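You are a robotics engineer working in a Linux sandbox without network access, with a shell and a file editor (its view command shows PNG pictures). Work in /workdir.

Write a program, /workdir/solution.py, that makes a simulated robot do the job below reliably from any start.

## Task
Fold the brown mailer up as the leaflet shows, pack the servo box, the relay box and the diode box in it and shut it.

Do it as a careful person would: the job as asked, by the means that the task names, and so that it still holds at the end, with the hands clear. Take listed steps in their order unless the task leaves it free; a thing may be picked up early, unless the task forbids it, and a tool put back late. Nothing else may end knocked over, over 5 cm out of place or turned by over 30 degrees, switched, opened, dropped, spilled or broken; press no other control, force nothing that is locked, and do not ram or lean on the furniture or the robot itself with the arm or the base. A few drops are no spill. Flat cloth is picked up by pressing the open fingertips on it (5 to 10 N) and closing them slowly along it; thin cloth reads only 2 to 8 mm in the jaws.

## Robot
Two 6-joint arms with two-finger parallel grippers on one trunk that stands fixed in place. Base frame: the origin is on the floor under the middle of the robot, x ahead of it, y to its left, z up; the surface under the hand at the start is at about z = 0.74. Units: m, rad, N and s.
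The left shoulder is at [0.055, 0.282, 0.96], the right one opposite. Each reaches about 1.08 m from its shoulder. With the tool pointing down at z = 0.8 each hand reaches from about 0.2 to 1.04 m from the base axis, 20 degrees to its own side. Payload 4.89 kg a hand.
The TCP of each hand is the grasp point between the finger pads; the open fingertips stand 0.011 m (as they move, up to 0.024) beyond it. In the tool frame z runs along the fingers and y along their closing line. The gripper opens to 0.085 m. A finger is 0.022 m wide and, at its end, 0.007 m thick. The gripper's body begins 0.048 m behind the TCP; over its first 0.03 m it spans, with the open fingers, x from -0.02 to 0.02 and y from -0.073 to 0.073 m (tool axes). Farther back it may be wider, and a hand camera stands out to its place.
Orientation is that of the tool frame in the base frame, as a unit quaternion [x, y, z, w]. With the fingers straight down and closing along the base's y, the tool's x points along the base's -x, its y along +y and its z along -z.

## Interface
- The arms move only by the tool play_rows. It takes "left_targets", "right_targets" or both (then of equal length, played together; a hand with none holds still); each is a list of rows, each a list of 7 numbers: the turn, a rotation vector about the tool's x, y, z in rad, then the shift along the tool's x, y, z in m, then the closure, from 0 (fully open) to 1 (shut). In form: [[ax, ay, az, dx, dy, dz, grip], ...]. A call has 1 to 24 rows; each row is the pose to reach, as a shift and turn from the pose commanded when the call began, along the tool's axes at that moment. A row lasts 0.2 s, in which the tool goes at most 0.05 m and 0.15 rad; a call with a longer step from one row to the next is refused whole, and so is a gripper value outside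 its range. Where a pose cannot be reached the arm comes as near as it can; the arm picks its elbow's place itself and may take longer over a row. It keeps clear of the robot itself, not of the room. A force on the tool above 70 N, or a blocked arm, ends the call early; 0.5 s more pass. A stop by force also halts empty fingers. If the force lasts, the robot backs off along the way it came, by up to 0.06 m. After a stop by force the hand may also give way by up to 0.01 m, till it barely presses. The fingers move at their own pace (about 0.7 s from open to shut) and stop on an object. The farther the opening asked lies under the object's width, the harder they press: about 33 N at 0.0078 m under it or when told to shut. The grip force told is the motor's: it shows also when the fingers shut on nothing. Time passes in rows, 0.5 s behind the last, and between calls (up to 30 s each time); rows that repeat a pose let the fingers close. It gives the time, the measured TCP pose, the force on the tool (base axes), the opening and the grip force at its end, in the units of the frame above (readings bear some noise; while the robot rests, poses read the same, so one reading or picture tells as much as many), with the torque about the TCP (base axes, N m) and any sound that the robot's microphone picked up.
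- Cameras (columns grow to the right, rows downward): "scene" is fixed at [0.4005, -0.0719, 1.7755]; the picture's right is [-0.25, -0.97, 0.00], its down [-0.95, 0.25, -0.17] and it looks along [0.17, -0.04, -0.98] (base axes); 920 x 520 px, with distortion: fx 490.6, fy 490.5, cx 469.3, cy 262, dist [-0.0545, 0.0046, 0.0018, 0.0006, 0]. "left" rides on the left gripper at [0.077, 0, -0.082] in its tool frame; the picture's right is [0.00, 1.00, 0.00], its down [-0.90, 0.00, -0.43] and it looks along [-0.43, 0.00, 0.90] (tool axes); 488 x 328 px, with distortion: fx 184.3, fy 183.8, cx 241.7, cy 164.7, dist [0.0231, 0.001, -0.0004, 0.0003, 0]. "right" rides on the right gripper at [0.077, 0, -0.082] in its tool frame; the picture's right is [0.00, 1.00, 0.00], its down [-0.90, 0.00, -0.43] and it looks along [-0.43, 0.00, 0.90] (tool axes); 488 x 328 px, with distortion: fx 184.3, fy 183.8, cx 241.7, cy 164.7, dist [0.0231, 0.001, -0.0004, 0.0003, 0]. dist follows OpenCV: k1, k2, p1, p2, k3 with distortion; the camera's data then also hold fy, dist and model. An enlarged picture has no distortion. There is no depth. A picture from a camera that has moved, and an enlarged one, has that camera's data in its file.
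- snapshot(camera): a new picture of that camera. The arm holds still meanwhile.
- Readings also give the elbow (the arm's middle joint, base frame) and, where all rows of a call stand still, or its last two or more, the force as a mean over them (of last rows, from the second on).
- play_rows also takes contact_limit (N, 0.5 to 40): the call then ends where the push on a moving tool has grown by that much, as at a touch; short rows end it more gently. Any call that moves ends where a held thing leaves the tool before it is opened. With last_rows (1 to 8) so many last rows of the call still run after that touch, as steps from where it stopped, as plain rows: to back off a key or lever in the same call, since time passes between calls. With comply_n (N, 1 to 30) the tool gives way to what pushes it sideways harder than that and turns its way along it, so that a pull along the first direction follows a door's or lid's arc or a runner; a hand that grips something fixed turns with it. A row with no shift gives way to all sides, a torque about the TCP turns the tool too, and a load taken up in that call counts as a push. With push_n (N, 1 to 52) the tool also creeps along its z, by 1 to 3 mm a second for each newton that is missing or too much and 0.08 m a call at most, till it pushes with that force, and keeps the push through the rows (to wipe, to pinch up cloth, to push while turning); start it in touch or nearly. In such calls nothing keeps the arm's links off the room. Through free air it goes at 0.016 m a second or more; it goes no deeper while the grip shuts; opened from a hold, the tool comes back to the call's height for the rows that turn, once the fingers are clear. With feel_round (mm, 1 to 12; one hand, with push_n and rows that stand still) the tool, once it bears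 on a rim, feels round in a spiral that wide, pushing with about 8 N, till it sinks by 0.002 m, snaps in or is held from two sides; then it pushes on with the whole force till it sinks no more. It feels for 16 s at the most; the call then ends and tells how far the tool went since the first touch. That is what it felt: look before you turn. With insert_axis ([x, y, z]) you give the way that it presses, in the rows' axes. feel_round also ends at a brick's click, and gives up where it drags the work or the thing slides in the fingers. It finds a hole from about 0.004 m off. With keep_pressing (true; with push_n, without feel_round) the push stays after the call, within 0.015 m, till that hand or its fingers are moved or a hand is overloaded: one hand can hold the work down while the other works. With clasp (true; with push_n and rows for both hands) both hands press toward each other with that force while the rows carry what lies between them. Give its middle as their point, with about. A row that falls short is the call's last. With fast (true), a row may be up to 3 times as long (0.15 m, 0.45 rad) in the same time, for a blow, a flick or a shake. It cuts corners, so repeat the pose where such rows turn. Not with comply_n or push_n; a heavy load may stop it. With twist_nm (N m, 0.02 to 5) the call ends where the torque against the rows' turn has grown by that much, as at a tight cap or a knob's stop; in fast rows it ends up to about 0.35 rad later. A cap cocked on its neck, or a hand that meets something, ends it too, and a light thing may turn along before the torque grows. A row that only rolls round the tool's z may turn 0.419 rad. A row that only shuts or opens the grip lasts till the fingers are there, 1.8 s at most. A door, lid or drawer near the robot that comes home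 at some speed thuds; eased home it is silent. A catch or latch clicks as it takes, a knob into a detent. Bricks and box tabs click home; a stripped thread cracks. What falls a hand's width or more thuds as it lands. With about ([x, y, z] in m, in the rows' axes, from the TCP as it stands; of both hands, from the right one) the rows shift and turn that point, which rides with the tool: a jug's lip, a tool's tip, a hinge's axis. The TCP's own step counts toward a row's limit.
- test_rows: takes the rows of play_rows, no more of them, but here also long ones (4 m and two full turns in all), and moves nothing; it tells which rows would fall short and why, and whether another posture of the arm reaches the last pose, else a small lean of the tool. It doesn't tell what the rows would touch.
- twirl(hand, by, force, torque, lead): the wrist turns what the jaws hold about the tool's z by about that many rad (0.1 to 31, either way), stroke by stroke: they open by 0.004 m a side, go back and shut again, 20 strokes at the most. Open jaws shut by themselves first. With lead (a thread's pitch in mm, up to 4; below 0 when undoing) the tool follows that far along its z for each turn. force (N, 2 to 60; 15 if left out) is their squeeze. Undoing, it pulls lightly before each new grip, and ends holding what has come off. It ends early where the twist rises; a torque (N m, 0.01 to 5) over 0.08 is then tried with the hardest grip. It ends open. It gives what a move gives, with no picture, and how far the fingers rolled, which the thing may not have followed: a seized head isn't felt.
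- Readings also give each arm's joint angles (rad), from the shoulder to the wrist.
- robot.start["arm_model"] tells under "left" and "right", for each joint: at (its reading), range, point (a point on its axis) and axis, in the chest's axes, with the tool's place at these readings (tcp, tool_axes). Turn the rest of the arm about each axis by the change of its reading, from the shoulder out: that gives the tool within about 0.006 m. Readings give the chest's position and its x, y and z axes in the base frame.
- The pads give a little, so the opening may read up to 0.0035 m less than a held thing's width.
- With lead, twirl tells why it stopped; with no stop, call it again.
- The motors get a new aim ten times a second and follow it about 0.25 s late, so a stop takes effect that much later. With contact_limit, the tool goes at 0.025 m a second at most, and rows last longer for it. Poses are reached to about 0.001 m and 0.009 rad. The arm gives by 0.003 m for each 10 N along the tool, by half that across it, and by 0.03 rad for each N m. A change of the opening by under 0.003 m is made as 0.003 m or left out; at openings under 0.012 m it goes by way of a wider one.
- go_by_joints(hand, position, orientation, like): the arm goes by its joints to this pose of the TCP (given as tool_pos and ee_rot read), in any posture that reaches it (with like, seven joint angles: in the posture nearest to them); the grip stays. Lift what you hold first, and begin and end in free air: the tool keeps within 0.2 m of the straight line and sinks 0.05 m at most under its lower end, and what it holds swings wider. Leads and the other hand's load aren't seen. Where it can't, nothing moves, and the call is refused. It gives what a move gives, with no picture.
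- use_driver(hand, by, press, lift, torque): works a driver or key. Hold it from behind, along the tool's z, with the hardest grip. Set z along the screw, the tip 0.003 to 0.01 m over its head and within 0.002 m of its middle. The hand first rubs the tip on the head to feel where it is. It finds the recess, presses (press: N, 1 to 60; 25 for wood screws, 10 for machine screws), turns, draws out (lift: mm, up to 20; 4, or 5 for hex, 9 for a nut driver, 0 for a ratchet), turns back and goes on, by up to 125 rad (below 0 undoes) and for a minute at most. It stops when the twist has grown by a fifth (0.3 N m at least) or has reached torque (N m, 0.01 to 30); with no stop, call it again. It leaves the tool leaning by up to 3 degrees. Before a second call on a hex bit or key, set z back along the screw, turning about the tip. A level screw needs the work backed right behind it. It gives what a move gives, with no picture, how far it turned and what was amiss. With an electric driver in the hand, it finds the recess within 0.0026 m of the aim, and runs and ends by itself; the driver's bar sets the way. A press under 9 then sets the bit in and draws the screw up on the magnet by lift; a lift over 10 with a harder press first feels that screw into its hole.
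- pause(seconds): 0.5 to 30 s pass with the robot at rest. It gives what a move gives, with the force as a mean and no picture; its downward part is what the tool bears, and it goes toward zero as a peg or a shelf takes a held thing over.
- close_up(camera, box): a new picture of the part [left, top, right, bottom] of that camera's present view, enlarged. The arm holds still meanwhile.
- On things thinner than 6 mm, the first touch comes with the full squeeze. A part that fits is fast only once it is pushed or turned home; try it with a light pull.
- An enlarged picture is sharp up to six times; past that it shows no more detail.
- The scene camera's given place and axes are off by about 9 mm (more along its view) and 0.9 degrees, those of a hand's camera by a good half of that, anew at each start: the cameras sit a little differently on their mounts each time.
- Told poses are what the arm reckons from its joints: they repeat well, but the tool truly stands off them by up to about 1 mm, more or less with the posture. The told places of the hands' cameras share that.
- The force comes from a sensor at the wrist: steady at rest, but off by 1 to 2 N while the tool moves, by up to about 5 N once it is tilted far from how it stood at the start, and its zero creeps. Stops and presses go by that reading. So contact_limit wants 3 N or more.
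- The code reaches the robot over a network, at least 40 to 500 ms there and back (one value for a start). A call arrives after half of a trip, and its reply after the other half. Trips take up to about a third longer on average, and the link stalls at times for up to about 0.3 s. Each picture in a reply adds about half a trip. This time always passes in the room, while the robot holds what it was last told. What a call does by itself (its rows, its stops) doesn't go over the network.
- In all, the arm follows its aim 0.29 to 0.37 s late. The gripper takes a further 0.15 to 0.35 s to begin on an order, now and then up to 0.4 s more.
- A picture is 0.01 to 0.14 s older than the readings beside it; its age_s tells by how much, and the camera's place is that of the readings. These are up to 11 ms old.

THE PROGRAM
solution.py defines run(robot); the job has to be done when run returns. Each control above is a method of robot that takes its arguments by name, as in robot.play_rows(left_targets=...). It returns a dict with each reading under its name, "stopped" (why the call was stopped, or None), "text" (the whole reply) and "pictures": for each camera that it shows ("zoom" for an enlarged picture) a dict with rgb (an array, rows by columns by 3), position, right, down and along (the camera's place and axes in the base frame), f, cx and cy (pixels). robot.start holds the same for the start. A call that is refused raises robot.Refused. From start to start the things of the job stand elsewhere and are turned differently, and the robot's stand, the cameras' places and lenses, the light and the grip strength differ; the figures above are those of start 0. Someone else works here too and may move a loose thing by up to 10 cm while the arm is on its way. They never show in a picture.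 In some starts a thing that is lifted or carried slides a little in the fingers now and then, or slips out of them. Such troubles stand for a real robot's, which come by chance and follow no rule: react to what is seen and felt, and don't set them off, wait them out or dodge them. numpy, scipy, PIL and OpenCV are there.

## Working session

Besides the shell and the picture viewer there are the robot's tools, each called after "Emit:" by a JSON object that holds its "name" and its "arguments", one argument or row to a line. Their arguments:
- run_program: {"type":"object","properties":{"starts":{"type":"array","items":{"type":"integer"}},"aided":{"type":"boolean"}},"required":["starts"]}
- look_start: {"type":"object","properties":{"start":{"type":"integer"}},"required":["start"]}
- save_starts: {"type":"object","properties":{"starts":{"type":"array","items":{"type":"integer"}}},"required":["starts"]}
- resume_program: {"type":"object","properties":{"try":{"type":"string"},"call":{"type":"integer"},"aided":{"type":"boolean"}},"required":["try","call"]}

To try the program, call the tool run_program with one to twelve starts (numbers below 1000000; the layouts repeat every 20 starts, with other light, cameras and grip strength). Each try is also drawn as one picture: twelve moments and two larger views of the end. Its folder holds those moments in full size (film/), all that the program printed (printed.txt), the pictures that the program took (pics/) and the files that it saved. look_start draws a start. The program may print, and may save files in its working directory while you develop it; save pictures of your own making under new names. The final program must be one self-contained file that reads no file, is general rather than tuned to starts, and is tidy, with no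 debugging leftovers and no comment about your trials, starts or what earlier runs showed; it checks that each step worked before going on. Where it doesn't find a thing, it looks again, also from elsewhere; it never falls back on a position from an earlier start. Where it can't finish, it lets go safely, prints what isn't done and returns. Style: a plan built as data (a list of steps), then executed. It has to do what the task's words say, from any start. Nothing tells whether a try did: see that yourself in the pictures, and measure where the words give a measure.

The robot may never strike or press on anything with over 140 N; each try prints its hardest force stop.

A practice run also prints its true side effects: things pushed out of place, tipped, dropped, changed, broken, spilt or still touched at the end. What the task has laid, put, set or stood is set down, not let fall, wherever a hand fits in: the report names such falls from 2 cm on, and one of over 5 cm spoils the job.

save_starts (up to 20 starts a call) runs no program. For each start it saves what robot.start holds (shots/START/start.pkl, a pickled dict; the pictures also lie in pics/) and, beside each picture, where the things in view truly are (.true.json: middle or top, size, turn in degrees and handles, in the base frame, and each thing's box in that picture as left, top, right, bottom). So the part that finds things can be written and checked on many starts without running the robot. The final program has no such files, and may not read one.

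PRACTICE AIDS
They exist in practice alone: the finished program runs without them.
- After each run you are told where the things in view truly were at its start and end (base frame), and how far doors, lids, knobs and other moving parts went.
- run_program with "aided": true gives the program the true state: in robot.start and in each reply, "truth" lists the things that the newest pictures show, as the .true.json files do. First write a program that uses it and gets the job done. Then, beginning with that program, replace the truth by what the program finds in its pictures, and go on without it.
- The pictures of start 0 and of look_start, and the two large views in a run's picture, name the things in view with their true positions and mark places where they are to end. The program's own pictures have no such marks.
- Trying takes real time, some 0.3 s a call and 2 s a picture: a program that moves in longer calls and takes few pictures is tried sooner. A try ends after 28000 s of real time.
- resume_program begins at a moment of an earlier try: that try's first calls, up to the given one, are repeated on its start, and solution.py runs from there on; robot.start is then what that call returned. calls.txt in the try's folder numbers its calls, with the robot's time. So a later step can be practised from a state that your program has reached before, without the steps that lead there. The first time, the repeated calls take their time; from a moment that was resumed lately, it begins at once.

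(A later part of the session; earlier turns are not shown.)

View /workdir/v/m.png

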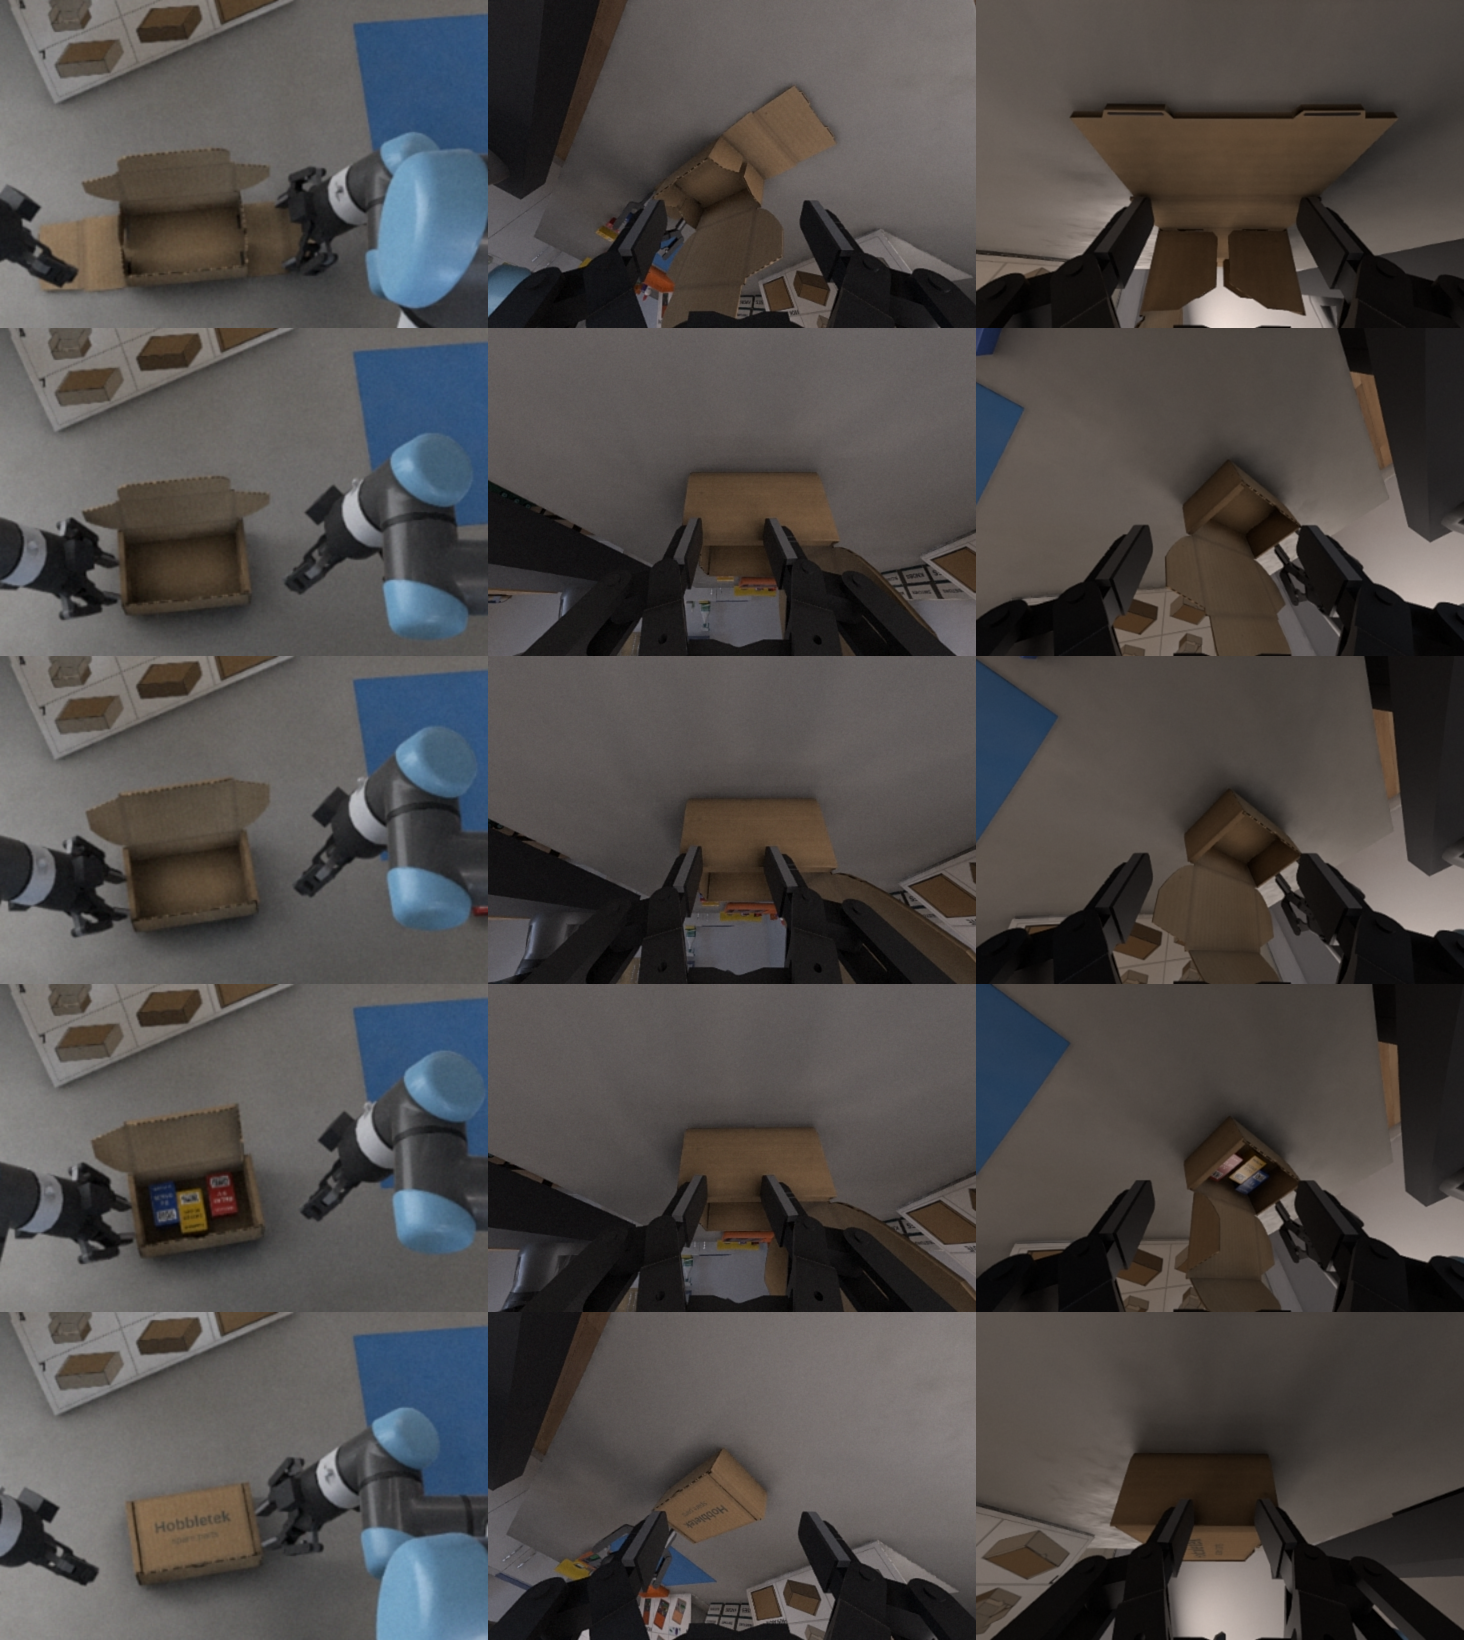

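```bash
cd /workdir && ls . src dev && wc -l src/* && cat src/a_base.py src/b_model.py
```

```text
.:
__pycache__
dev
pics
runs
shots
solution.py
src
start0
v

dev:
build.py
chk.py
e1.py
e2.py
e3.py
e4.py
e5.py
e6.py
e7.py
e8.py
ed.py
fake.py
geo.py
kin.py
lib.py
lib_old.py
load.py
mk.sh
model.py
mont.py
off.py
s1.py
s2.py
s3.py
s4.py
s5.py
shim.py
t1.py
x1.py

src:
a_base.py
b_model.py
c_eyes.py
d_job.py
e_folds.py
f_plan.py
  181 src/a_base.py
   63 src/b_model.py
  256 src/c_eyes.py
  344 src/d_job.py
  291 src/e_folds.py
  110 src/f_plan.py
 1245 total
"""Fold a roll-end mailer, pack three small boxes in it and shut it.

Lengths are in mm and angles in degrees. The mailer's frame lies on the table under the middle
of its floor: x runs to its right side, y toward its lid, z up. Folded card springs back, so
each crease is folded well past the angle at which it is to rest. One hand works while the
other holds the mailer down.
"""
import re
from collections import namedtuple
from contextlib import suppress
from functools import partial
from itertools import product

import cv2
import numpy as np
from scipy import ndimage
from scipy.spatial.distance import cdist
from scipy.spatial.transform import Rotation

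X, Y, Z = np.eye(3)
HANDS = ('left', 'right')
SIDE = {'left': -1, 'right': 1}
OTHER = {'left': 'right', 'right': 'left'}
TABLE = 740.0
OPEN = 85.0
PAD_WIDTH, PAD_THICKNESS = 22.0, 7.0


class Trouble(Exception):
    """A step did not go as it should."""


# ---------------------------------------------------------------- geometry

def vec(*values):
    return np.array(values, float)


def sin(angle):
    return np.sin(np.radians(angle))


def cos(angle):
    return np.cos(np.radians(angle))


def wrap(angle, period=360):
    return (angle + period / 2) % period - period / 2


def unit(v):
    return v / np.linalg.norm(v)


def turn(axis, angle):
    return cv2.Rodrigues(unit(axis) * np.radians(angle))[0]


def tool_axes(along, camera):
    """The tool's axes with the fingers pointing `along` and its camera toward `camera`."""
    z = unit(along)
    x = unit(camera - z * (camera @ z))
    return np.c_[x, np.cross(z, x), z]


def leaning(x=0, y=0, camera=(0, -1)):
    """Fingers down, the hand's body leaning by these angles toward x and y."""
    return tool_axes(-vec(sin(x) / cos(x), sin(y) / cos(y), 1), vec(*camera, 0))


def tip_length(opening):
    """How far the fingertips stand beyond the TCP."""
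    return np.sqrt(57.2 ** 2 - (opening / 2 - 6.2) ** 2) - 32.9


class Pose(namedtuple('Pose', 'tcp axes opening')):
    @classmethod
    def of_tip(cls, tip, axes, opening=0.0):
        return cls(tip - axes[:, 2] * tip_length(opening), axes, opening)

    @property
    def tip(self):
        return self.tcp + self.axes[:, 2] * tip_length(min(self.opening, OPEN))

    def shifted(self, shift):
        return self._replace(tcp=self.tcp + shift)

    def raised(self, height):
        return self.shifted(Z * height)

    def opened(self, opening):
        return self._replace(opening=opening)

    def turn_to(self, goal):
        return Rotation.from_matrix(self.axes.T @ goal.axes).as_rotvec()

    def toward(self, goal, part):
        return Pose(self.tcp + (goal.tcp - self.tcp) * part,
                    self.axes @ cv2.Rodrigues(self.turn_to(goal) * part)[0],
                    self.opening + (goal.opening - self.opening) * part)


DOWN = leaning(camera=(-1, 0))


# ---------------------------------------------------------------- arms

class Arms:
    """Plays paths of base-frame poses and keeps track of what is commanded and measured."""

    ROWS, TURN = 24, 0.145

    def __init__(self, robot):
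        self.robot = robot
        self.measured, self.force = {}, {}
        self.clicks = 0
        self.read(robot.start)
        self.aim = {hand: pose.opened(min(pose.opening, OPEN)) for hand, pose in self.measured.items()}

    def read(self, reply):
        for hand in HANDS:
            self.measured[hand] = Pose(np.array(reply[hand + '_tool_pos']) * 1000,
                                       Rotation.from_quat(reply[hand + '_ee_rot']).as_matrix(),
                                       reply[hand + '_gripper_width'] * 1000)
            self.force[hand] = np.array(reply[hand + '_ft_force'])
        self.clicks += sum(line.count('click') for line in reply['text'].splitlines() if 'heard' in line)

    def resync(self, hand):
        self.aim[hand] = self.measured[hand].opened(self.aim[hand].opening)

    def rows_through(self, paths, step):
        """Cut the paths into rows of at most `step`; each row holds a pose for each hand."""
        rows, here = [], {hand: self.aim[hand] for hand in paths}
        for goals in zip(*paths.values()):
            goals = dict(zip(paths, goals))
            count = max(int(np.ceil(max(1, np.linalg.norm(goal.tcp - here[hand].tcp) / step,
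                                        np.linalg.norm(here[hand].turn_to(goal)) / self.TURN)))
                        for hand, goal in goals.items())
            rows += [{hand: here[hand].toward(goals[hand], (i + 1) / count) for hand in paths}
                     for i in range(count)]
            here = goals
        return rows

    def target(self, hand, pose):
        aim = self.aim[hand]
        shift = aim.axes.T @ (pose.tcp - aim.tcp) / 1000
        return [float(v) for v in (*aim.turn_to(pose), *shift, np.clip(1 - pose.opening / OPEN, 0, 1))]

    def move(self, paths, step=45, free=False, carrying=False, **options):
        """Follow a list of poses with each given hand; `free` says that they end in free air.

        Returns whether the move ended at a touch that `contact_limit` asked for.
        """
        rows, restarts = self.rows_through(paths, step), 0
        while rows:
            played, rows = rows[:self.ROWS], rows[self.ROWS:]
            targets = {hand + '_targets': [self.target(hand, row[hand]) for row in played] for hand in paths}
            reply = self.robot.play_rows(**targets, **options)
            self.read(reply)
            self.aim.update(played[-1])
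            short = re.search(r'out of reach.*?row (\d+)', reply['text'])
            stopped = reply['stopped'] or short and short[0]
            if not stopped:
                continue
            for hand in paths:
                self.resync(hand)
            let_go = 'left the tool' in stopped
            if 'contact_limit' in options and not (let_go or short):
                return True
            restarts += 1
            if restarts > 4 or not (short or let_go and not carrying):
                raise Trouble(stopped)
            rest = played[int(re.search(r'row (\d+)', stopped)[1]) - let_go:] + rows
            rows = self.rows_through({hand: [row[hand] for row in rest] for hand in paths}, step)
        for hand, path in paths.items():
            if free or 'push_n' in options:
                self.resync(hand)
            miss = np.linalg.norm(self.measured[hand].tcp - path[-1].tcp)
            if miss > 30:
                raise Trouble(f'the {hand} arm fell {miss:.0f} mm short')
        return False


# ---------------------------------------------------------------- the mailer

CARD = 2.8
WALL_TOP = 61.2
LID_HINGE = vec(0, 55, 59.4)
LID_DEPTH = 104.6
Panel = namedtuple('Panel', 'parent hinge axis outline')


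def make_panels():
    """The panels of the flat blank, parents first."""
    def panel(parent, hinge, outward, outline):
        outline = np.array([(x, y, CARD / 2) for x, y in outline], float)
        return Panel(parent, vec(*hinge, CARD / 2), np.cross(vec(*outward, 0), Z), outline)

    def symmetric(half):
        return half + [(-x, y) for x, y in reversed(half)]

    panels = {
        'floor': panel(None, (0, 0), (0, 1), symmetric([(88, -54), (88, 54)])),
        'front wall': panel('floor', (0, -54), (0, -1),
                            symmetric([(4, -102), (10, -111.3), (85, -111.3), (85, -54)])),
        'back wall': panel('floor', (0, 54), (0, 1), symmetric([(85, 54), (85, 112)])),
        'lid': panel('back wall', (0, 112), (0, 1), symmetric([(77, 112), (77, 216.6)])),
        'tuck flap': panel('lid', (0, 216.6), (0, 1),
                           symmetric([(72.5, 216.6), (72.5, 250), (66, 262), (52, 267.8)])),
    }
    ear = [(85, 57), (134.5, 57), (134.5, 95.5), (110, 109.7), (85, 110.6)]
    for hand, s in SIDE.items():
        for name, parent, hinge, outline in (
                ('front ear', 'front wall', 85, [(x, -y) for x, y in ear]),
                ('back ear', 'back wall', 85, ear),
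                ('outer wall', 'floor', 88, [(88, -55.5), (146.4, -55.5), (146.4, 55.5), (88, 55.5)]),
                ('wall top', hand + ' outer wall', 146.4, [(146.4, -52), (153.3, -52), (153.3, 52), (146.4, 52)]),
                ('inner wall', hand + ' wall top', 153.3, [(153.3, -51), (209.3, -48), (209.3, 48), (153.3, 51)]),
                ('wing', 'lid', 77, [(77, 114), (85, 114.5), (100, 124), (115, 142), (126, 160), (126, 194),
                                     (77, 210)])):
            panels[f'{hand} {name}'] = panel(parent, (s * hinge, 0), (s, 0), [(s * x, y) for x, y in outline])
    return panels


PANELS = make_panels()
STATE = ('x', 'y', 'yaw', *list(PANELS)[1:])


def placements(state):
    """For each panel, the turn and shift that take it from the flat blank to the base frame."""
    placed = {'floor': (turn(Z, state['yaw']), vec(state['x'], state['y'], TABLE))}
    for name, panel in list(PANELS.items())[1:]:
        axes, shift = placed[panel.parent]
        fold = turn(panel.axis, state[name])
        placed[name] = axes @ fold, shift + axes @ (panel.hinge - fold @ panel.hinge)
    return placed


def outlines(state):
    return [PANELS[name].outline @ axes.T + shift for name, (axes, shift) in placements(state).items()]


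def flat_blank(x, y, yaw):
    return {**dict.fromkeys(STATE, 0.0), 'x': x, 'y': y, 'yaw': yaw}
```

```bash
cd /workdir && cat src/c_eyes.py src/d_job.py
```

```text
# ---------------------------------------------------------------- pictures

CARD_COLOUR = (32, 10, 0.18)     # hue, its range, least saturation
BOX_COLOURS = {'servo box': (229, 12, 0.25), 'relay box': (-2, 15, 0.3), 'diode box': (49, 10, 0.3)}
BOX_SIZES = ((36, 62, 21), (21, 62, 36), (21, 36, 62))     # lying flat, on a side, on an end
CELL = 4.0
GRID = np.stack([*np.mgrid[80:1160:CELL, -800:660:CELL], np.full((270, 365), TABLE)], -1)
Box = namedtuple('Box', 'x y yaw size fit')


class View:
    """One picture with its camera; `mount` is the camera's turn (rad) and shift from its told place."""

    def __init__(self, camera, picture, mount):
        self.camera, self.mount = camera, mount
        self.place = np.array(picture['position']) * 1000
        self.axes = np.c_[picture['right'], picture['down'], picture['along']]
        self.focal = vec(picture['f'], picture.get('fy', picture['f']))
        self.centre = vec(picture['cx'], picture['cy'])
        self.distortion = picture.get('dist', np.zeros(5))
        rgb = picture['rgb'].astype(np.float32)
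        grey = self.grey_of(rgb)
        self.rgb = cv2.GaussianBlur(rgb, (0, 0), 0.7) / grey
        self.hue, self.saturation, _ = cv2.split(cv2.cvtColor(self.rgb, cv2.COLOR_RGB2HSV))
        self.brightness = self.rgb.mean(2)
        self.card = self.coloured(*CARD_COLOUR) - 1.0 * ((self.saturation < 0.16) & (self.brightness > 0.35))

    @staticmethod
    def grey_of(rgb):
        """The colour of the grey table, as this camera shows it."""
        pixels = rgb[::4, ::4].reshape(-1, 3) + 1
        pixels = pixels[pixels.mean(1) > 0.7 * np.median(pixels)]
        tint = pixels / pixels.mean(1, keepdims=True)
        grey = np.ones(3)
        for width in (0.2, 0.1, 0.05):
            near = np.abs(tint - grey).max(1) < width
            if near.any():
                grey, colour = np.median(tint[near], 0), np.median(pixels[near], 0)
        return (grey * colour.mean()).astype(np.float32)

    def coloured(self, hue, hue_range, saturation):
        return (abs(wrap(self.hue - hue)) < hue_range) & (self.saturation > saturation) & (self.brightness > 0.1)

    def covered(self, polygons):
        """The pixels that these base-frame polygons cover."""
        mask = np.zeros(self.hue.shape, np.uint8)
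        for polygon in polygons:
            cv2.fillPoly(mask, [np.round(self.project(polygon) * 16).astype(np.int32)], 1, shift=4)
        return mask

    def on_plane(self, pixel, height):
        ray = self.axes @ vec(*(pixel - self.centre) / self.focal, 1)
        return self.place + ray * (height - self.place[2]) / min(ray[2], -0.01)

    def project(self, points, mount=None):
        mount = self.mount if mount is None else mount
        local = ((points - self.place) @ self.axes - mount[3:]) @ cv2.Rodrigues(mount[:3])[0]
        depth = np.maximum(local[..., 2], 0.25 * np.linalg.norm(local[..., :2], axis=-1) + 1)
        x, y = local[..., 0] / depth, local[..., 1] / depth
        k1, k2, p1, p2, k3 = self.distortion
        r2 = np.minimum(x * x + y * y, 3)
        scale = 1 + r2 * (k1 + r2 * (k2 + r2 * k3))
        return np.stack([x * scale + 2 * p1 * x * y + p2 * (r2 + 2 * x * x),
                         y * scale + p1 * (r2 + 2 * y * y) + 2 * p2 * x * y], -1) * self.focal + self.centre


def sample(image, pixels):
    return cv2.remap(image.astype(np.float32), pixels.astype(np.float32), None, cv2.INTER_LINEAR)


def climb(score, start, steps, halvings):
    """Pattern search for the highest score; returns the place and the score."""
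    place, best = np.array(start, float), score(start)
    moves = np.diag(steps).astype(float)
    for _ in range(halvings + 1):
        better = True
        while better:
            better = False
            for move in (*moves, *-moves):
                value = score(place + move)
                if value > best:
                    place, best, better = place + move, value, True
        moves /= 2
    return place, best


# ---------------------------------------------------------------- finding the mailer

def agreement(views, state):
    """Card pixels less table pixels under the mailer's silhouette."""
    polygons = outlines(state)
    return sum(cv2.mean(view.card, mask)[0] * cv2.countNonZero(mask)
               for view in views for mask in [view.covered(polygons)])


def footprint(state):
    """The cells of the table's grid that the mailer covers."""
    mask = np.zeros(GRID.shape[:2], np.uint8)
    for polygon in outlines(state):
        cv2.fillPoly(mask, [np.round((polygon - GRID[0, 0])[:, 1::-1] / CELL).astype(np.int32)], 1)
    return mask


def blank_stencil(yaw):
    """The flat blank's footprint, with the middle of its floor at the stencil's middle."""
    return footprint(flat_blank(*GRID[75, 75, :2], yaw))[:151, :151]


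def search_blank(views):
    """Search the whole table for the flat blank; returns its state and how well it fits."""
    seen = np.array([sample(view.card, view.project(GRID)) for view in views])
    card = (seen.sum(0) / np.maximum(abs(seen).sum(0), 1)).astype(np.float32)
    best = None, -1
    for yaw in range(0, 360, 5):
        stencil = blank_stencil(yaw).astype(np.float32)
        rim = cv2.dilate(stencil, np.ones((11, 11))) - stencil
        match = cv2.filter2D(card, -1, stencil / stencil.sum() - rim / rim.sum(), borderType=cv2.BORDER_CONSTANT)
        cell = np.unravel_index(match.argmax(), match.shape)
        if match[cell] / 2 > best[1]:
            best = flat_blank(*GRID[cell][:2], wrap(yaw)), match[cell] / 2
    return best


def make_edge_points():
    """Points along each panel's outline, each with two neighbours: along the edge and on the card's face."""
    points = {}
    for name, panel in PANELS.items():
        triples = []
        for a, b in zip(panel.outline, np.roll(panel.outline, -1, 0)):
            count = int(np.linalg.norm(b - a) / 5)
            for i in range(count):
                point = a + (b - a) * (i + 0.5) / count
                triples.append([point, point + unit(b - a), point + Z * CARD / 2])
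        points[name] = np.array(triples)
    return points


EDGE_POINTS = make_edge_points()


def edge_points(state):
    return np.vstack([EDGE_POINTS[name] @ axes.T + shift for name, (axes, shift) in placements(state).items()])


def match_edges(view, state, reach):
    """Find the silhouette near the model's: the points used, their outward normals and where the edge lies."""
    point, ahead, face = view.project(edge_points(state)).swapaxes(0, 1)
    normal = (ahead - point)[:, ::-1] * (1, -1)
    normal /= np.linalg.norm(normal, axis=1, keepdims=True) + 1e-9

    def across(image, offsets):
        return sample(image, point[:, None] + normal[:, None] * np.reshape(offsets, (-1, 1)))

    before, after = across(view.covered(outlines(state)), (-3, 3)).T
    normal *= np.where(after > before, -1, 1)[:, None]
    thickness = abs(((face - point) * normal).sum(1))
    point = point + normal * thickness[:, None]
    offsets = np.arange(-reach - 3, reach + 4)
    step = ndimage.correlate1d(across(view.card, offsets), vec(1, 1, 1, 0, -1, -1, -1) / 3)[:, 3:-3]
    best = (step - 0.03 * abs(offsets[3:-3])).argmax(1)
    point = point + normal * (best - reach)[:, None]
    warmth = across(view.rgb[..., 0] - view.rgb[..., 2], np.arange(-3, 4))
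    inside, outside = warmth[:, :1], warmth[:, -1:]
    shift = np.clip((warmth - outside) / np.maximum(inside - outside, 0.02), 0, 1).sum(1) - 3.5
    used = (abs(before - after) > 0.9) & (step.max(1) > 1.4)
    return used, normal[used], (point + normal * (shift - thickness)[:, None])[used]


def fit_edges(views, state, spread, cameras=()):
    """Refine the entries of the state named in `spread`, and the mounts of `cameras`, on the silhouette.

    `spread` gives each entry's expected error. Returns the new state and how many edge points fit.
    """
    names = list(spread)
    mounts = {view.camera: view.mount for view in views}
    start = np.concatenate([[state[name] for name in names], np.zeros(6 * len(cameras) + 1)])
    prior = np.concatenate([list(spread.values()), np.tile([0.015] * 3 + [8] * 3, len(cameras)), [0.5]])
    values = np.concatenate([start[:len(names)], *(mounts[camera] for camera in cameras), [0]])

    def unpack(values):
        moved = dict(zip(cameras, values[len(names):-1].reshape(-1, 6)))
        return {**state, **dict(zip(names, values))}, {**mounts, **moved}

    def residuals(values):
        trial, trial_mounts = unpack(values)
        points = edge_points(trial)[:, 0]
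        return np.concatenate([((view.project(points[used], trial_mounts[view.camera]) - seen) * normal).sum(1)
                               + values[-1] for view, (used, normal, seen) in zip(views, matches)])

    for reach in (10, 10, 6, 4, 3):
        matches = [match_edges(view, unpack(values)[0], reach) for view in views]
        error = residuals(values)
        slope = np.array([residuals(values + move) - error for move in np.diag(prior) / 100]).T * 100
        move = np.zeros(len(values))
        for _ in range(4):
            weight = 0.3 / (1 + ((error + slope @ move) * 4 / reach) ** 2)
            move = -np.linalg.solve(slope.T * weight @ slope + np.eye(len(values)),
                                    slope.T @ (weight * error) + (values - start) / prior)
        values += move * prior
        for camera in cameras:
            mounts[camera][:] = unpack(values)[1][camera]
    return unpack(values)[0], int((abs(residuals(values)) < 1.5).sum())


def track(views, state, creases):
    """The mailer's state in these views, where only the named creases may have changed by much."""
    for name in creases:
        state = max(({**state, name: angle} for angle in range(-40, 125, 5)), key=lambda trial: agreement(views, trial))
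    return fit_edges(views, state, {**dict.fromkeys(STATE, 3), 'x': 8, 'y': 8, 'yaw': 2})[0]


# ---------------------------------------------------------------- finding boxes and free table

def box_corners(x, y, yaw, size, base=TABLE):
    corners = np.array([(a, b, c) for a in (-0.5, 0.5) for b in (-0.5, 0.5) for c in (0, 1)]) * size
    return corners @ turn(Z, yaw).T + (x, y, base)


def find_boxes(view, name, near, radius):
    """The things of this box's colour and shape within `radius` of `near`."""
    mask = cv2.morphologyEx(view.coloured(*BOX_COLOURS[name]).astype(np.uint8), cv2.MORPH_CLOSE, np.ones((3, 3)))
    mask = cv2.morphologyEx(mask, cv2.MORPH_OPEN, np.ones((2, 2)), anchor=(0, 0))
    found = []
    for contour in cv2.findContours(mask, cv2.RETR_EXTERNAL, cv2.CHAIN_APPROX_SIMPLE)[0]:
        hull = cv2.convexHull(contour).astype(np.float32)
        place = view.on_plane(hull.mean((0, 1)), TABLE + 15)[:2]
        if cv2.contourArea(hull) < 80 or np.linalg.norm(place - near) > radius:
            continue
        fits = []
        for size in BOX_SIZES:
            def overlap(where):
                model = cv2.convexHull(view.project(box_corners(*where, size)).astype(np.float32))
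                shared = cv2.intersectConvexConvex(model, hull)[0]
                return shared / (cv2.contourArea(model) + cv2.contourArea(hull) - shared)

            start = max(((*place, yaw) for yaw in range(0, 180, 15)), key=overlap)
            where, fit = climb(overlap, start, (8, 8, 8), 4)
            fits.append(Box(*where, size, fit - 0.04 * BOX_SIZES.index(size)))
        found.append(max(fits, key=lambda box: box.fit))
    return [box for box in found if box.fit > 0.75]


def free_table(views, state, boxes):
    """The cells of the grid that are bare table, or hold only the mailer or one of the boxes."""
    own = ndimage.binary_dilation(footprint(state), iterations=5)
    for box in boxes:
        own |= np.hypot(GRID[..., 0] - box.x, GRID[..., 1] - box.y) < 60
    free = own.copy()
    for view in views:
        shade = np.log(cv2.GaussianBlur(view.brightness, (0, 0), 1.2) + 0.05)
        plain = (np.hypot(*np.gradient(shade)) < 0.025) & (view.saturation < 0.2) & (view.brightness > 0.4)
        plain = ndimage.binary_opening((sample(plain, view.project(GRID)) > 0.9) | own, np.ones((5, 5)))
        free |= ndimage.binary_propagation(footprint(state) > 0, mask=plain)
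    return ndimage.binary_fill_holes(free)


# ---------------------------------------------------------------- the job

CAMERAS = ('scene', *HANDS)
Hold = namedtuple('Hold', 'tip lean camera opening force')
HOLDS = {     # for the right hand, just above the card; mirrored for the left
    'floor': Hold((-15, 25, 12), (35, 15), (0, -1), 0, 25),
    'back wall': Hold((5, 82, 11.5), (35, 10), (0, -1), 0, 20),
    'side flap': Hold((145, 0, 11.3), (30, 0), (1, 0), OPEN, 25),
    'side wall': Hold((93, -18, 64), (32, 0), (1, 0), 44, 30),
}


class Job:
    """The robot, and what is known of the table, the mailer and the boxes."""

    def __init__(self, robot):
        self.robot, self.arms = robot, Arms(robot)
        self.mounts = {camera: np.zeros(6) for camera in CAMERAS}
        self.state = self.room = self.work_place = None
        self.boxes, self.holds = {}, {}

    @property
    def axes(self):
        return turn(Z, self.state['yaw'])

    @property
    def origin(self):
        return vec(self.state['x'], self.state['y'], TABLE)

    def at(self, tip, axes, opening=0.0):
        """The pose with the fingertips at this place, given in the mailer's frame."""
        return Pose.of_tip(self.origin + self.axes @ tip, self.axes @ axes, opening)

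    def touching(self, point, side, axes):
        """The pose in which the shut fingertips touch `point` from `side`."""
        toward = np.clip(side @ axes[:, :2] / 0.2, -1, 1)
        return self.at(point + axes[:, :2] @ (toward * (PAD_WIDTH / 2, PAD_THICKNESS)), axes)

    def tip(self, hand):
        return (self.arms.measured[hand].tip - self.origin) @ self.axes

    def force(self, hand):
        return self.arms.force[hand] @ self.axes

    def point(self, panel, x, y):
        """Where this point of the flat blank is now, in the mailer's frame."""
        axes, shift = placements(self.state)[panel]
        return (axes @ vec(x, y, CARD / 2) + shift - self.origin) @ self.axes

    def go(self, hand, path, **options):
        return self.arms.move({hand: path}, **options)

    def back_out(self, hand, height=60):
        self.go(hand, [self.arms.aim[hand].raised(height)], free=True)

    def stand_by(self, hand):
        """Bring the hand to where its camera sees the mailer between the open fingers."""
        s = SIDE[hand]
        self.go(hand, [self.at((165 * s, -50, 170), leaning(20 * s, 0, (s, -1)), OPEN)], free=True)

    def hold(self, hand, where):
        """Press the mailer down with this hand, unless it does so already."""
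        s, hold = SIDE[hand], HOLDS[where]
        if self.holds.get(hand) == where and self.force(hand)[2] > hold.force / 2:
            return False
        self.release(hand)
        mirror = vec(s, 1, 1)
        axes = leaning(*hold.lean * mirror[:2], hold.camera * mirror[:2])
        self.go(hand, [self.at((hold.tip + lift) * mirror, axes, hold.opening)
                       for lift in (vec(25, 0, 60), vec(0, 0, 0))], free=True)
        self.holds[hand] = where
        self.go(hand, [self.arms.aim[hand]] * 4, push_n=hold.force, keep_pressing=True,
                insert_axis=(-Z @ self.arms.aim[hand].axes).tolist())
        if self.force(hand)[2] < hold.force / 2 or abs(self.tip(hand)[2] - hold.tip[2] + 4) > 7:
            self.release(hand)
            raise Trouble(f'the {hand} hand did not find the {where}')
        return True

    def release(self, hand):
        if self.holds.pop(hand, None):
            self.back_out(hand)

    def view(self, camera):
        return View(camera, self.robot.snapshot(camera=camera)['pictures'][camera], self.mounts[camera])

    def views(self):
        return [self.view(camera) for camera in CAMERAS]

    def look(self, expected=()):
        """Find the mailer's state anew; `expected` gives the angles that some creases should now have."""
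        self.state = track(self.views(), self.state, dict(expected))


# ---------------------------------------------------------------- making room

LOOKOUTS = ((400, 300, 1050), (600, 250, 1050), (400, 500, 1100))
WORK_YAW = -90
BLANK_MIDDLE = vec(0, 55, 0)
EAR_EDGE = vec(134.5, 78, 0)


def look_out(job, place=LOOKOUTS[0]):
    """Raise both hands over the table and take a picture with each camera."""
    paths = {}
    for hand, aim in job.arms.aim.items():
        paths[hand] = [aim.raised(max(TABLE + 130 - aim.tcp[2], 0)), Pose(place * vec(1, -SIDE[hand], 1), DOWN, OPEN)]
    job.arms.move(paths, free=True)
    return job.views()


def find_blank(job):
    for place in LOOKOUTS:
        views = look_out(job, place)
        state, fit = search_blank(views)
        if fit > 0.55:
            job.state, edges = fit_edges(views[1:], state, {'x': 20, 'y': 20, 'yaw': 5})
            if edges > 100:
                return views
    raise Trouble('the flat mailer is not to be seen')


def find_box(job, name, views):
    """Note where the box lies; the hands' cameras count before the scene's."""
    found = [(box.fit - 0.1 * (view.camera == 'scene'), box) for view in views
             for box in find_boxes(view, name, job.origin[:2], 700)]
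    if found:
        job.boxes[name] = max(found)[1]
    return bool(found)


def room_at(job, points):
    """How far the free table reaches round each point."""
    cells = (np.reshape(points, (-1, np.shape(points)[-1]))[:, :2] - GRID[0, 0, :2]) / CELL
    return ndimage.map_coordinates(job.room, cells.T, order=1)


def survey(job):
    """Find the things, and choose where to fold: lid away from the robot, with free table all round."""
    views = find_blank(job)
    missing = [name for name in BOX_COLOURS if not find_box(job, name, views)]
    for place in LOOKOUTS[1:]:
        if missing:
            more = look_out(job, place)
            missing = [name for name in missing if not find_box(job, name, more)]
    if missing:
        raise Trouble(f'the {missing[0]} is not to be seen')
    job.room = ndimage.distance_transform_edt(free_table(views, job.state, job.boxes.values())) * CELL
    outline = edge_points(flat_blank(0, 0, WORK_YAW))[::4, 0, :2]
    job.work_place = max((vec(x, y) for x in range(380, 560, 5) for y in range(-140, 80, 10)),
                         key=lambda place: min(room_at(job, outline + place).min(), 45)
                         - 0.15 * np.linalg.norm((place - (450, 0)) * (1, 0.5)))


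def at_work_place(job):
    return bool(np.linalg.norm(job.origin[:2] - job.work_place) < 20 and abs(wrap(job.state['yaw'] - WORK_YAW)) < 5)


def move_blank(job):
    """Clasp the flat blank by its back ears and carry it toward the work place, just clear of the table."""
    askew = wrap(job.state['yaw'] - WORK_YAW)
    facing = 1 if abs(askew) < 88 else -1
    swing = (0 if facing > 0 else 80 * np.sign(askew)) - askew
    start = job.origin + job.axes @ BLANK_MIDDLE
    goal = vec(*job.work_place, TABLE) + turn(Z, WORK_YAW) @ BLANK_MIDDLE

    def steer(stations, **options):
        """Each station gives the fingers' gap to the ears, their height, the blank's middle and its swing."""
        paths = {hand: [] for hand in HANDS}
        for hand, (gap, height, middle, angle) in product(HANDS, stations):
            axes = turn(Z, job.state['yaw'] + angle)
            arm = (EAR_EDGE + (PAD_THICKNESS + gap, 0, height)) * (facing * SIDE[hand], 1, 1) - BLANK_MIDDLE
            paths[hand].append(Pose.of_tip(middle + axes @ arm, axes @ leaning(camera=(0, -facing))))
        job.arms.move(paths, **options)

    steer([(10, 120, start, 0), (10, 8, start, 0)], free=True)
    steer([(10, -1.3, start, 0)], step=4)
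    if max(job.tip(hand)[2] for hand in HANDS) > 1.7:
        raise Trouble('a finger came down on the card')
    steer([(-3.5, -1, start, 0), (-3.5, 5, start, 0)], step=5)
    steer([(-3.5, 5, goal, 0)] + [(-3.5, 5, goal, angle) for angle in np.linspace(0, swing, 2 + int(abs(swing) / 8))],
          step=18)
    steer([(-3.5, 1, goal, swing), (8, 3, goal, swing)], step=5)
    steer([(8, 80, goal, swing)], free=True)


def calibrate(job):
    """Learn how the cameras sit on their mounts, from several views of the flat blank."""
    views = []
    for tip, lean, camera in (((150, 40, 220), 10, (0, -1)), ((140, 70, 120), 20, (1, 0)),
                              ((165, -50, 170), 20, (1, -1))):
        job.arms.move({hand: [job.at(tip * vec(s, 1, 1), leaning(lean * s, 0, camera * vec(s, 1)), OPEN)]
                       for hand, s in SIDE.items()}, free=True)
        views += [job.view(hand) for hand in HANDS]
    views.append(job.view('scene'))
    job.state, edges = fit_edges(views, job.state, {'x': 20, 'y': 20, 'yaw': 5}, CAMERAS)
    if edges < 500:
        raise Trouble('the mailer does not match its pictures')


# ---------------------------------------------------------------- handling the boxes

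ARM_BASES = {'left': vec(60, 420), 'right': vec(60, -420)}
REACH = 340, 885
GRIP_HEIGHT = 8
Slot = namedtuple('Slot', 'x y grip_offset')
SLOTS = {'servo box': Slot(-47, 13.5, 0), 'relay box': Slot(47, 13.5, 0), 'diode box': Slot(0, -6, 24)}


def within_reach(hand, pose):
    """The pose, drawn in or pushed out to where the arm gets to."""
    out = vec(*pose.tcp[:2] - ARM_BASES[hand], 0)
    return pose.shifted(unit(out) * np.clip(np.linalg.norm(out), REACH[0] - 30, REACH[1] + 20) - out)


def grip_pose(box, offset=0):
    """Across the box's width, `offset` from its middle toward the hand's camera."""
    axes = turn(Z, wrap(box.yaw - 90, 180)) @ DOWN
    return Pose.of_tip(vec(box.x, box.y, TABLE + GRIP_HEIGHT) + axes[:, 0] * offset, axes, box.size[0])


def hover(job, name, height):
    """Look at the box from `height` above its top, and from farther off if it isn't there; returns the hand used."""
    box = job.boxes[name]
    place = vec(box.x, box.y)
    distance = {hand: np.linalg.norm(place - ARM_BASES[hand]) for hand in HANDS}
    hand = 'right' if job.holds or distance['right'] < max(REACH[1], distance['left']) else 'left'
    aside = Pose(vec(380, 520 * SIDE[hand], 1050), DOWN, OPEN)
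    if not job.holds and np.linalg.norm(job.arms.aim[OTHER[hand]].tcp - aside.tcp) > 20:
        job.go(OTHER[hand], [job.arms.aim[OTHER[hand]].raised(50), aside], free=True)
    job.go(hand, [grip_pose(box).raised(box.size[2] + height).opened(OPEN)], free=True)
    if see_box(job, hand, name):
        return hand
    for shift in ((-40, 0), (-100, -80), (-100, 80)):
        lookout = within_reach(hand, Pose(vec(*place + shift, TABLE + 270), DOWN, OPEN))
        job.go(hand, [job.arms.aim[hand].raised(50), lookout], free=True)
        if find_box(job, name, [job.view('scene'), job.view(hand)]):
            return hand
    raise Trouble(f'the {name} is not to be seen')


def see_box(job, hand, name):
    found = find_boxes(job.view(hand), name, job.boxes[name][:2], 200)
    if found:
        job.boxes[name] = max(found, key=lambda box: box.fit)
    return bool(found)


def pick_up(job, name, offset=0):
    """Close in on the box, looking on the way, and grip it; returns the hand and the pose of its grip."""
    near = False
    for _ in range(8):
        expected = job.boxes[name]
        hand = hover(job, name, 20 if near else 90)
        box = job.boxes[name]
        stayed = np.hypot(box.x - expected.x, box.y - expected.y) < (8 if near else 40)
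        if near and stayed:
            break
        near = stayed
    else:
        raise Trouble(f'the {name} keeps moving')
    width = box.size[0]
    grip = grip_pose(box, offset).opened(width + 24)
    job.go(hand, [grip.raised(box.size[2])])
    if job.go(hand, [grip], contact_limit=10):
        raise Trouble(f'the fingers came down on the {name}')
    grip = grip.opened(width - 8)
    job.go(hand, [grip])
    if abs(job.arms.measured[hand].opening - width) > 5:
        raise Trouble(f'the fingers missed the {name}')
    return hand, grip


def carry(job, hand, name, path):
    """Carry the box along the path and set it down gently at its end."""
    end, box = path[-1], job.boxes[name]
    try:
        job.go(hand, [*path[:-1], end.raised(10)], step=30, carrying=True)
        if job.arms.measured[hand].opening < end.opening + 2:
            raise Trouble(f'the {name} slipped out of the fingers')
        job.go(hand, [end.raised(-1.5)], carrying=True, contact_limit=6)
    finally:
        x, y, _ = job.arms.measured[hand].tcp
        job.boxes[name] = box._replace(x=x, y=y, yaw=90)
    job.go(hand, [job.arms.aim[hand].opened(box.size[0] + 7)])


def clearance(job, name, places):
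    """How clear each place is of the mailer, where it lies and where it will be folded, and of the other boxes."""
    places = np.atleast_2d(places)
    near = [cdist(places, edge_points(job.state)[::3, 0, :2]).min(1) - 75, job.work_place[1] - 340 - places[:, 1]]
    near += [cdist(places, [box[:2]])[:, 0] - 95 for other, box in job.boxes.items() if other != name]
    return np.min(near, 0)


def set_aside(job, name):
    """Set the box down on free table to the right of the work place, or as near to there as the hand reaches."""
    hand, grip = pick_up(job, name)
    places = GRID[::2, ::2, :2].reshape(-1, 2)
    reach = cdist(places, [ARM_BASES[hand], ARM_BASES['right']])
    places = places[(reach.min(1) > REACH[0]) & (reach.max(1) < REACH[1])]
    merit = (5 * np.minimum(room_at(job, places), 60) + 5 * np.minimum(clearance(job, name, places), 15)
             - np.linalg.norm(places - job.work_place - (20, -380), axis=1))
    end = Pose(vec(*places[merit.argmax()], grip.tcp[2]), DOWN, grip.opening)
    way = [within_reach(hand, grip.toward(end, part).raised(32)) for part in np.linspace(0, 1, 5)]
    carry(job, hand, name, [*way, end])
    job.back_out(hand)


def is_aside(job, name):
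    hover(job, name, 90)
    return bool(clearance(job, name, job.boxes[name][:2]) > -20)


def pack(job, name):
    """Set the box down in the tray, then nudge it to its side: the hand is too wide to get there."""
    slot, hand, axes = SLOTS[name], 'right', leaning()
    _, grip = pick_up(job, name, slot.grip_offset)
    width, _, height = job.boxes[name].size
    entry, y = np.clip(slot.x, -19, 26), slot.y - slot.grip_offset

    def over(x, y, z):
        return job.at((x, y, z + GRIP_HEIGHT), axes, width).opened(grip.opening)

    above, ahead = WALL_TOP + 12, min(y, 0)
    carry(job, hand, name, [grip.raised(32), over(190, ahead, 32), over(150, ahead, above), over(entry, ahead, above),
                            over(entry, y, 30), over(entry, y, CARD)])
    job.back_out(hand, height + 5)
    if slot.x:
        s, reach, low = np.sign(slot.x), width / 2 + 14.5, CARD + height - 10
        start, end = entry - s * (reach + 4), slot.x - s * reach
        job.go(hand, [job.at((start, y, low + 20), axes)] * 3, step=15)
        job.go(hand, [job.at((start, y, low), axes)], contact_limit=8)
        job.go(hand, [job.at((end, y, low), axes), job.at((end - 3 * s, y, low), axes)], step=8)
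    job.go(hand, [job.at((0, -15, 60), axes, job.arms.aim[hand].opening), job.at((0, -15, 100), axes, 40)], free=True)


def is_packed(job, name):
    job.go('right', [job.at((10, -15, 120), leaning(), OPEN)], free=True)
    inside = [box for box in find_boxes(job.view('right'), name, job.origin[:2], 90)
              if (abs((vec(box.x, box.y, TABLE) - job.origin) @ job.axes) < (62, 35, 1)).all()]
    job.stand_by('right')
    return bool(inside)
```

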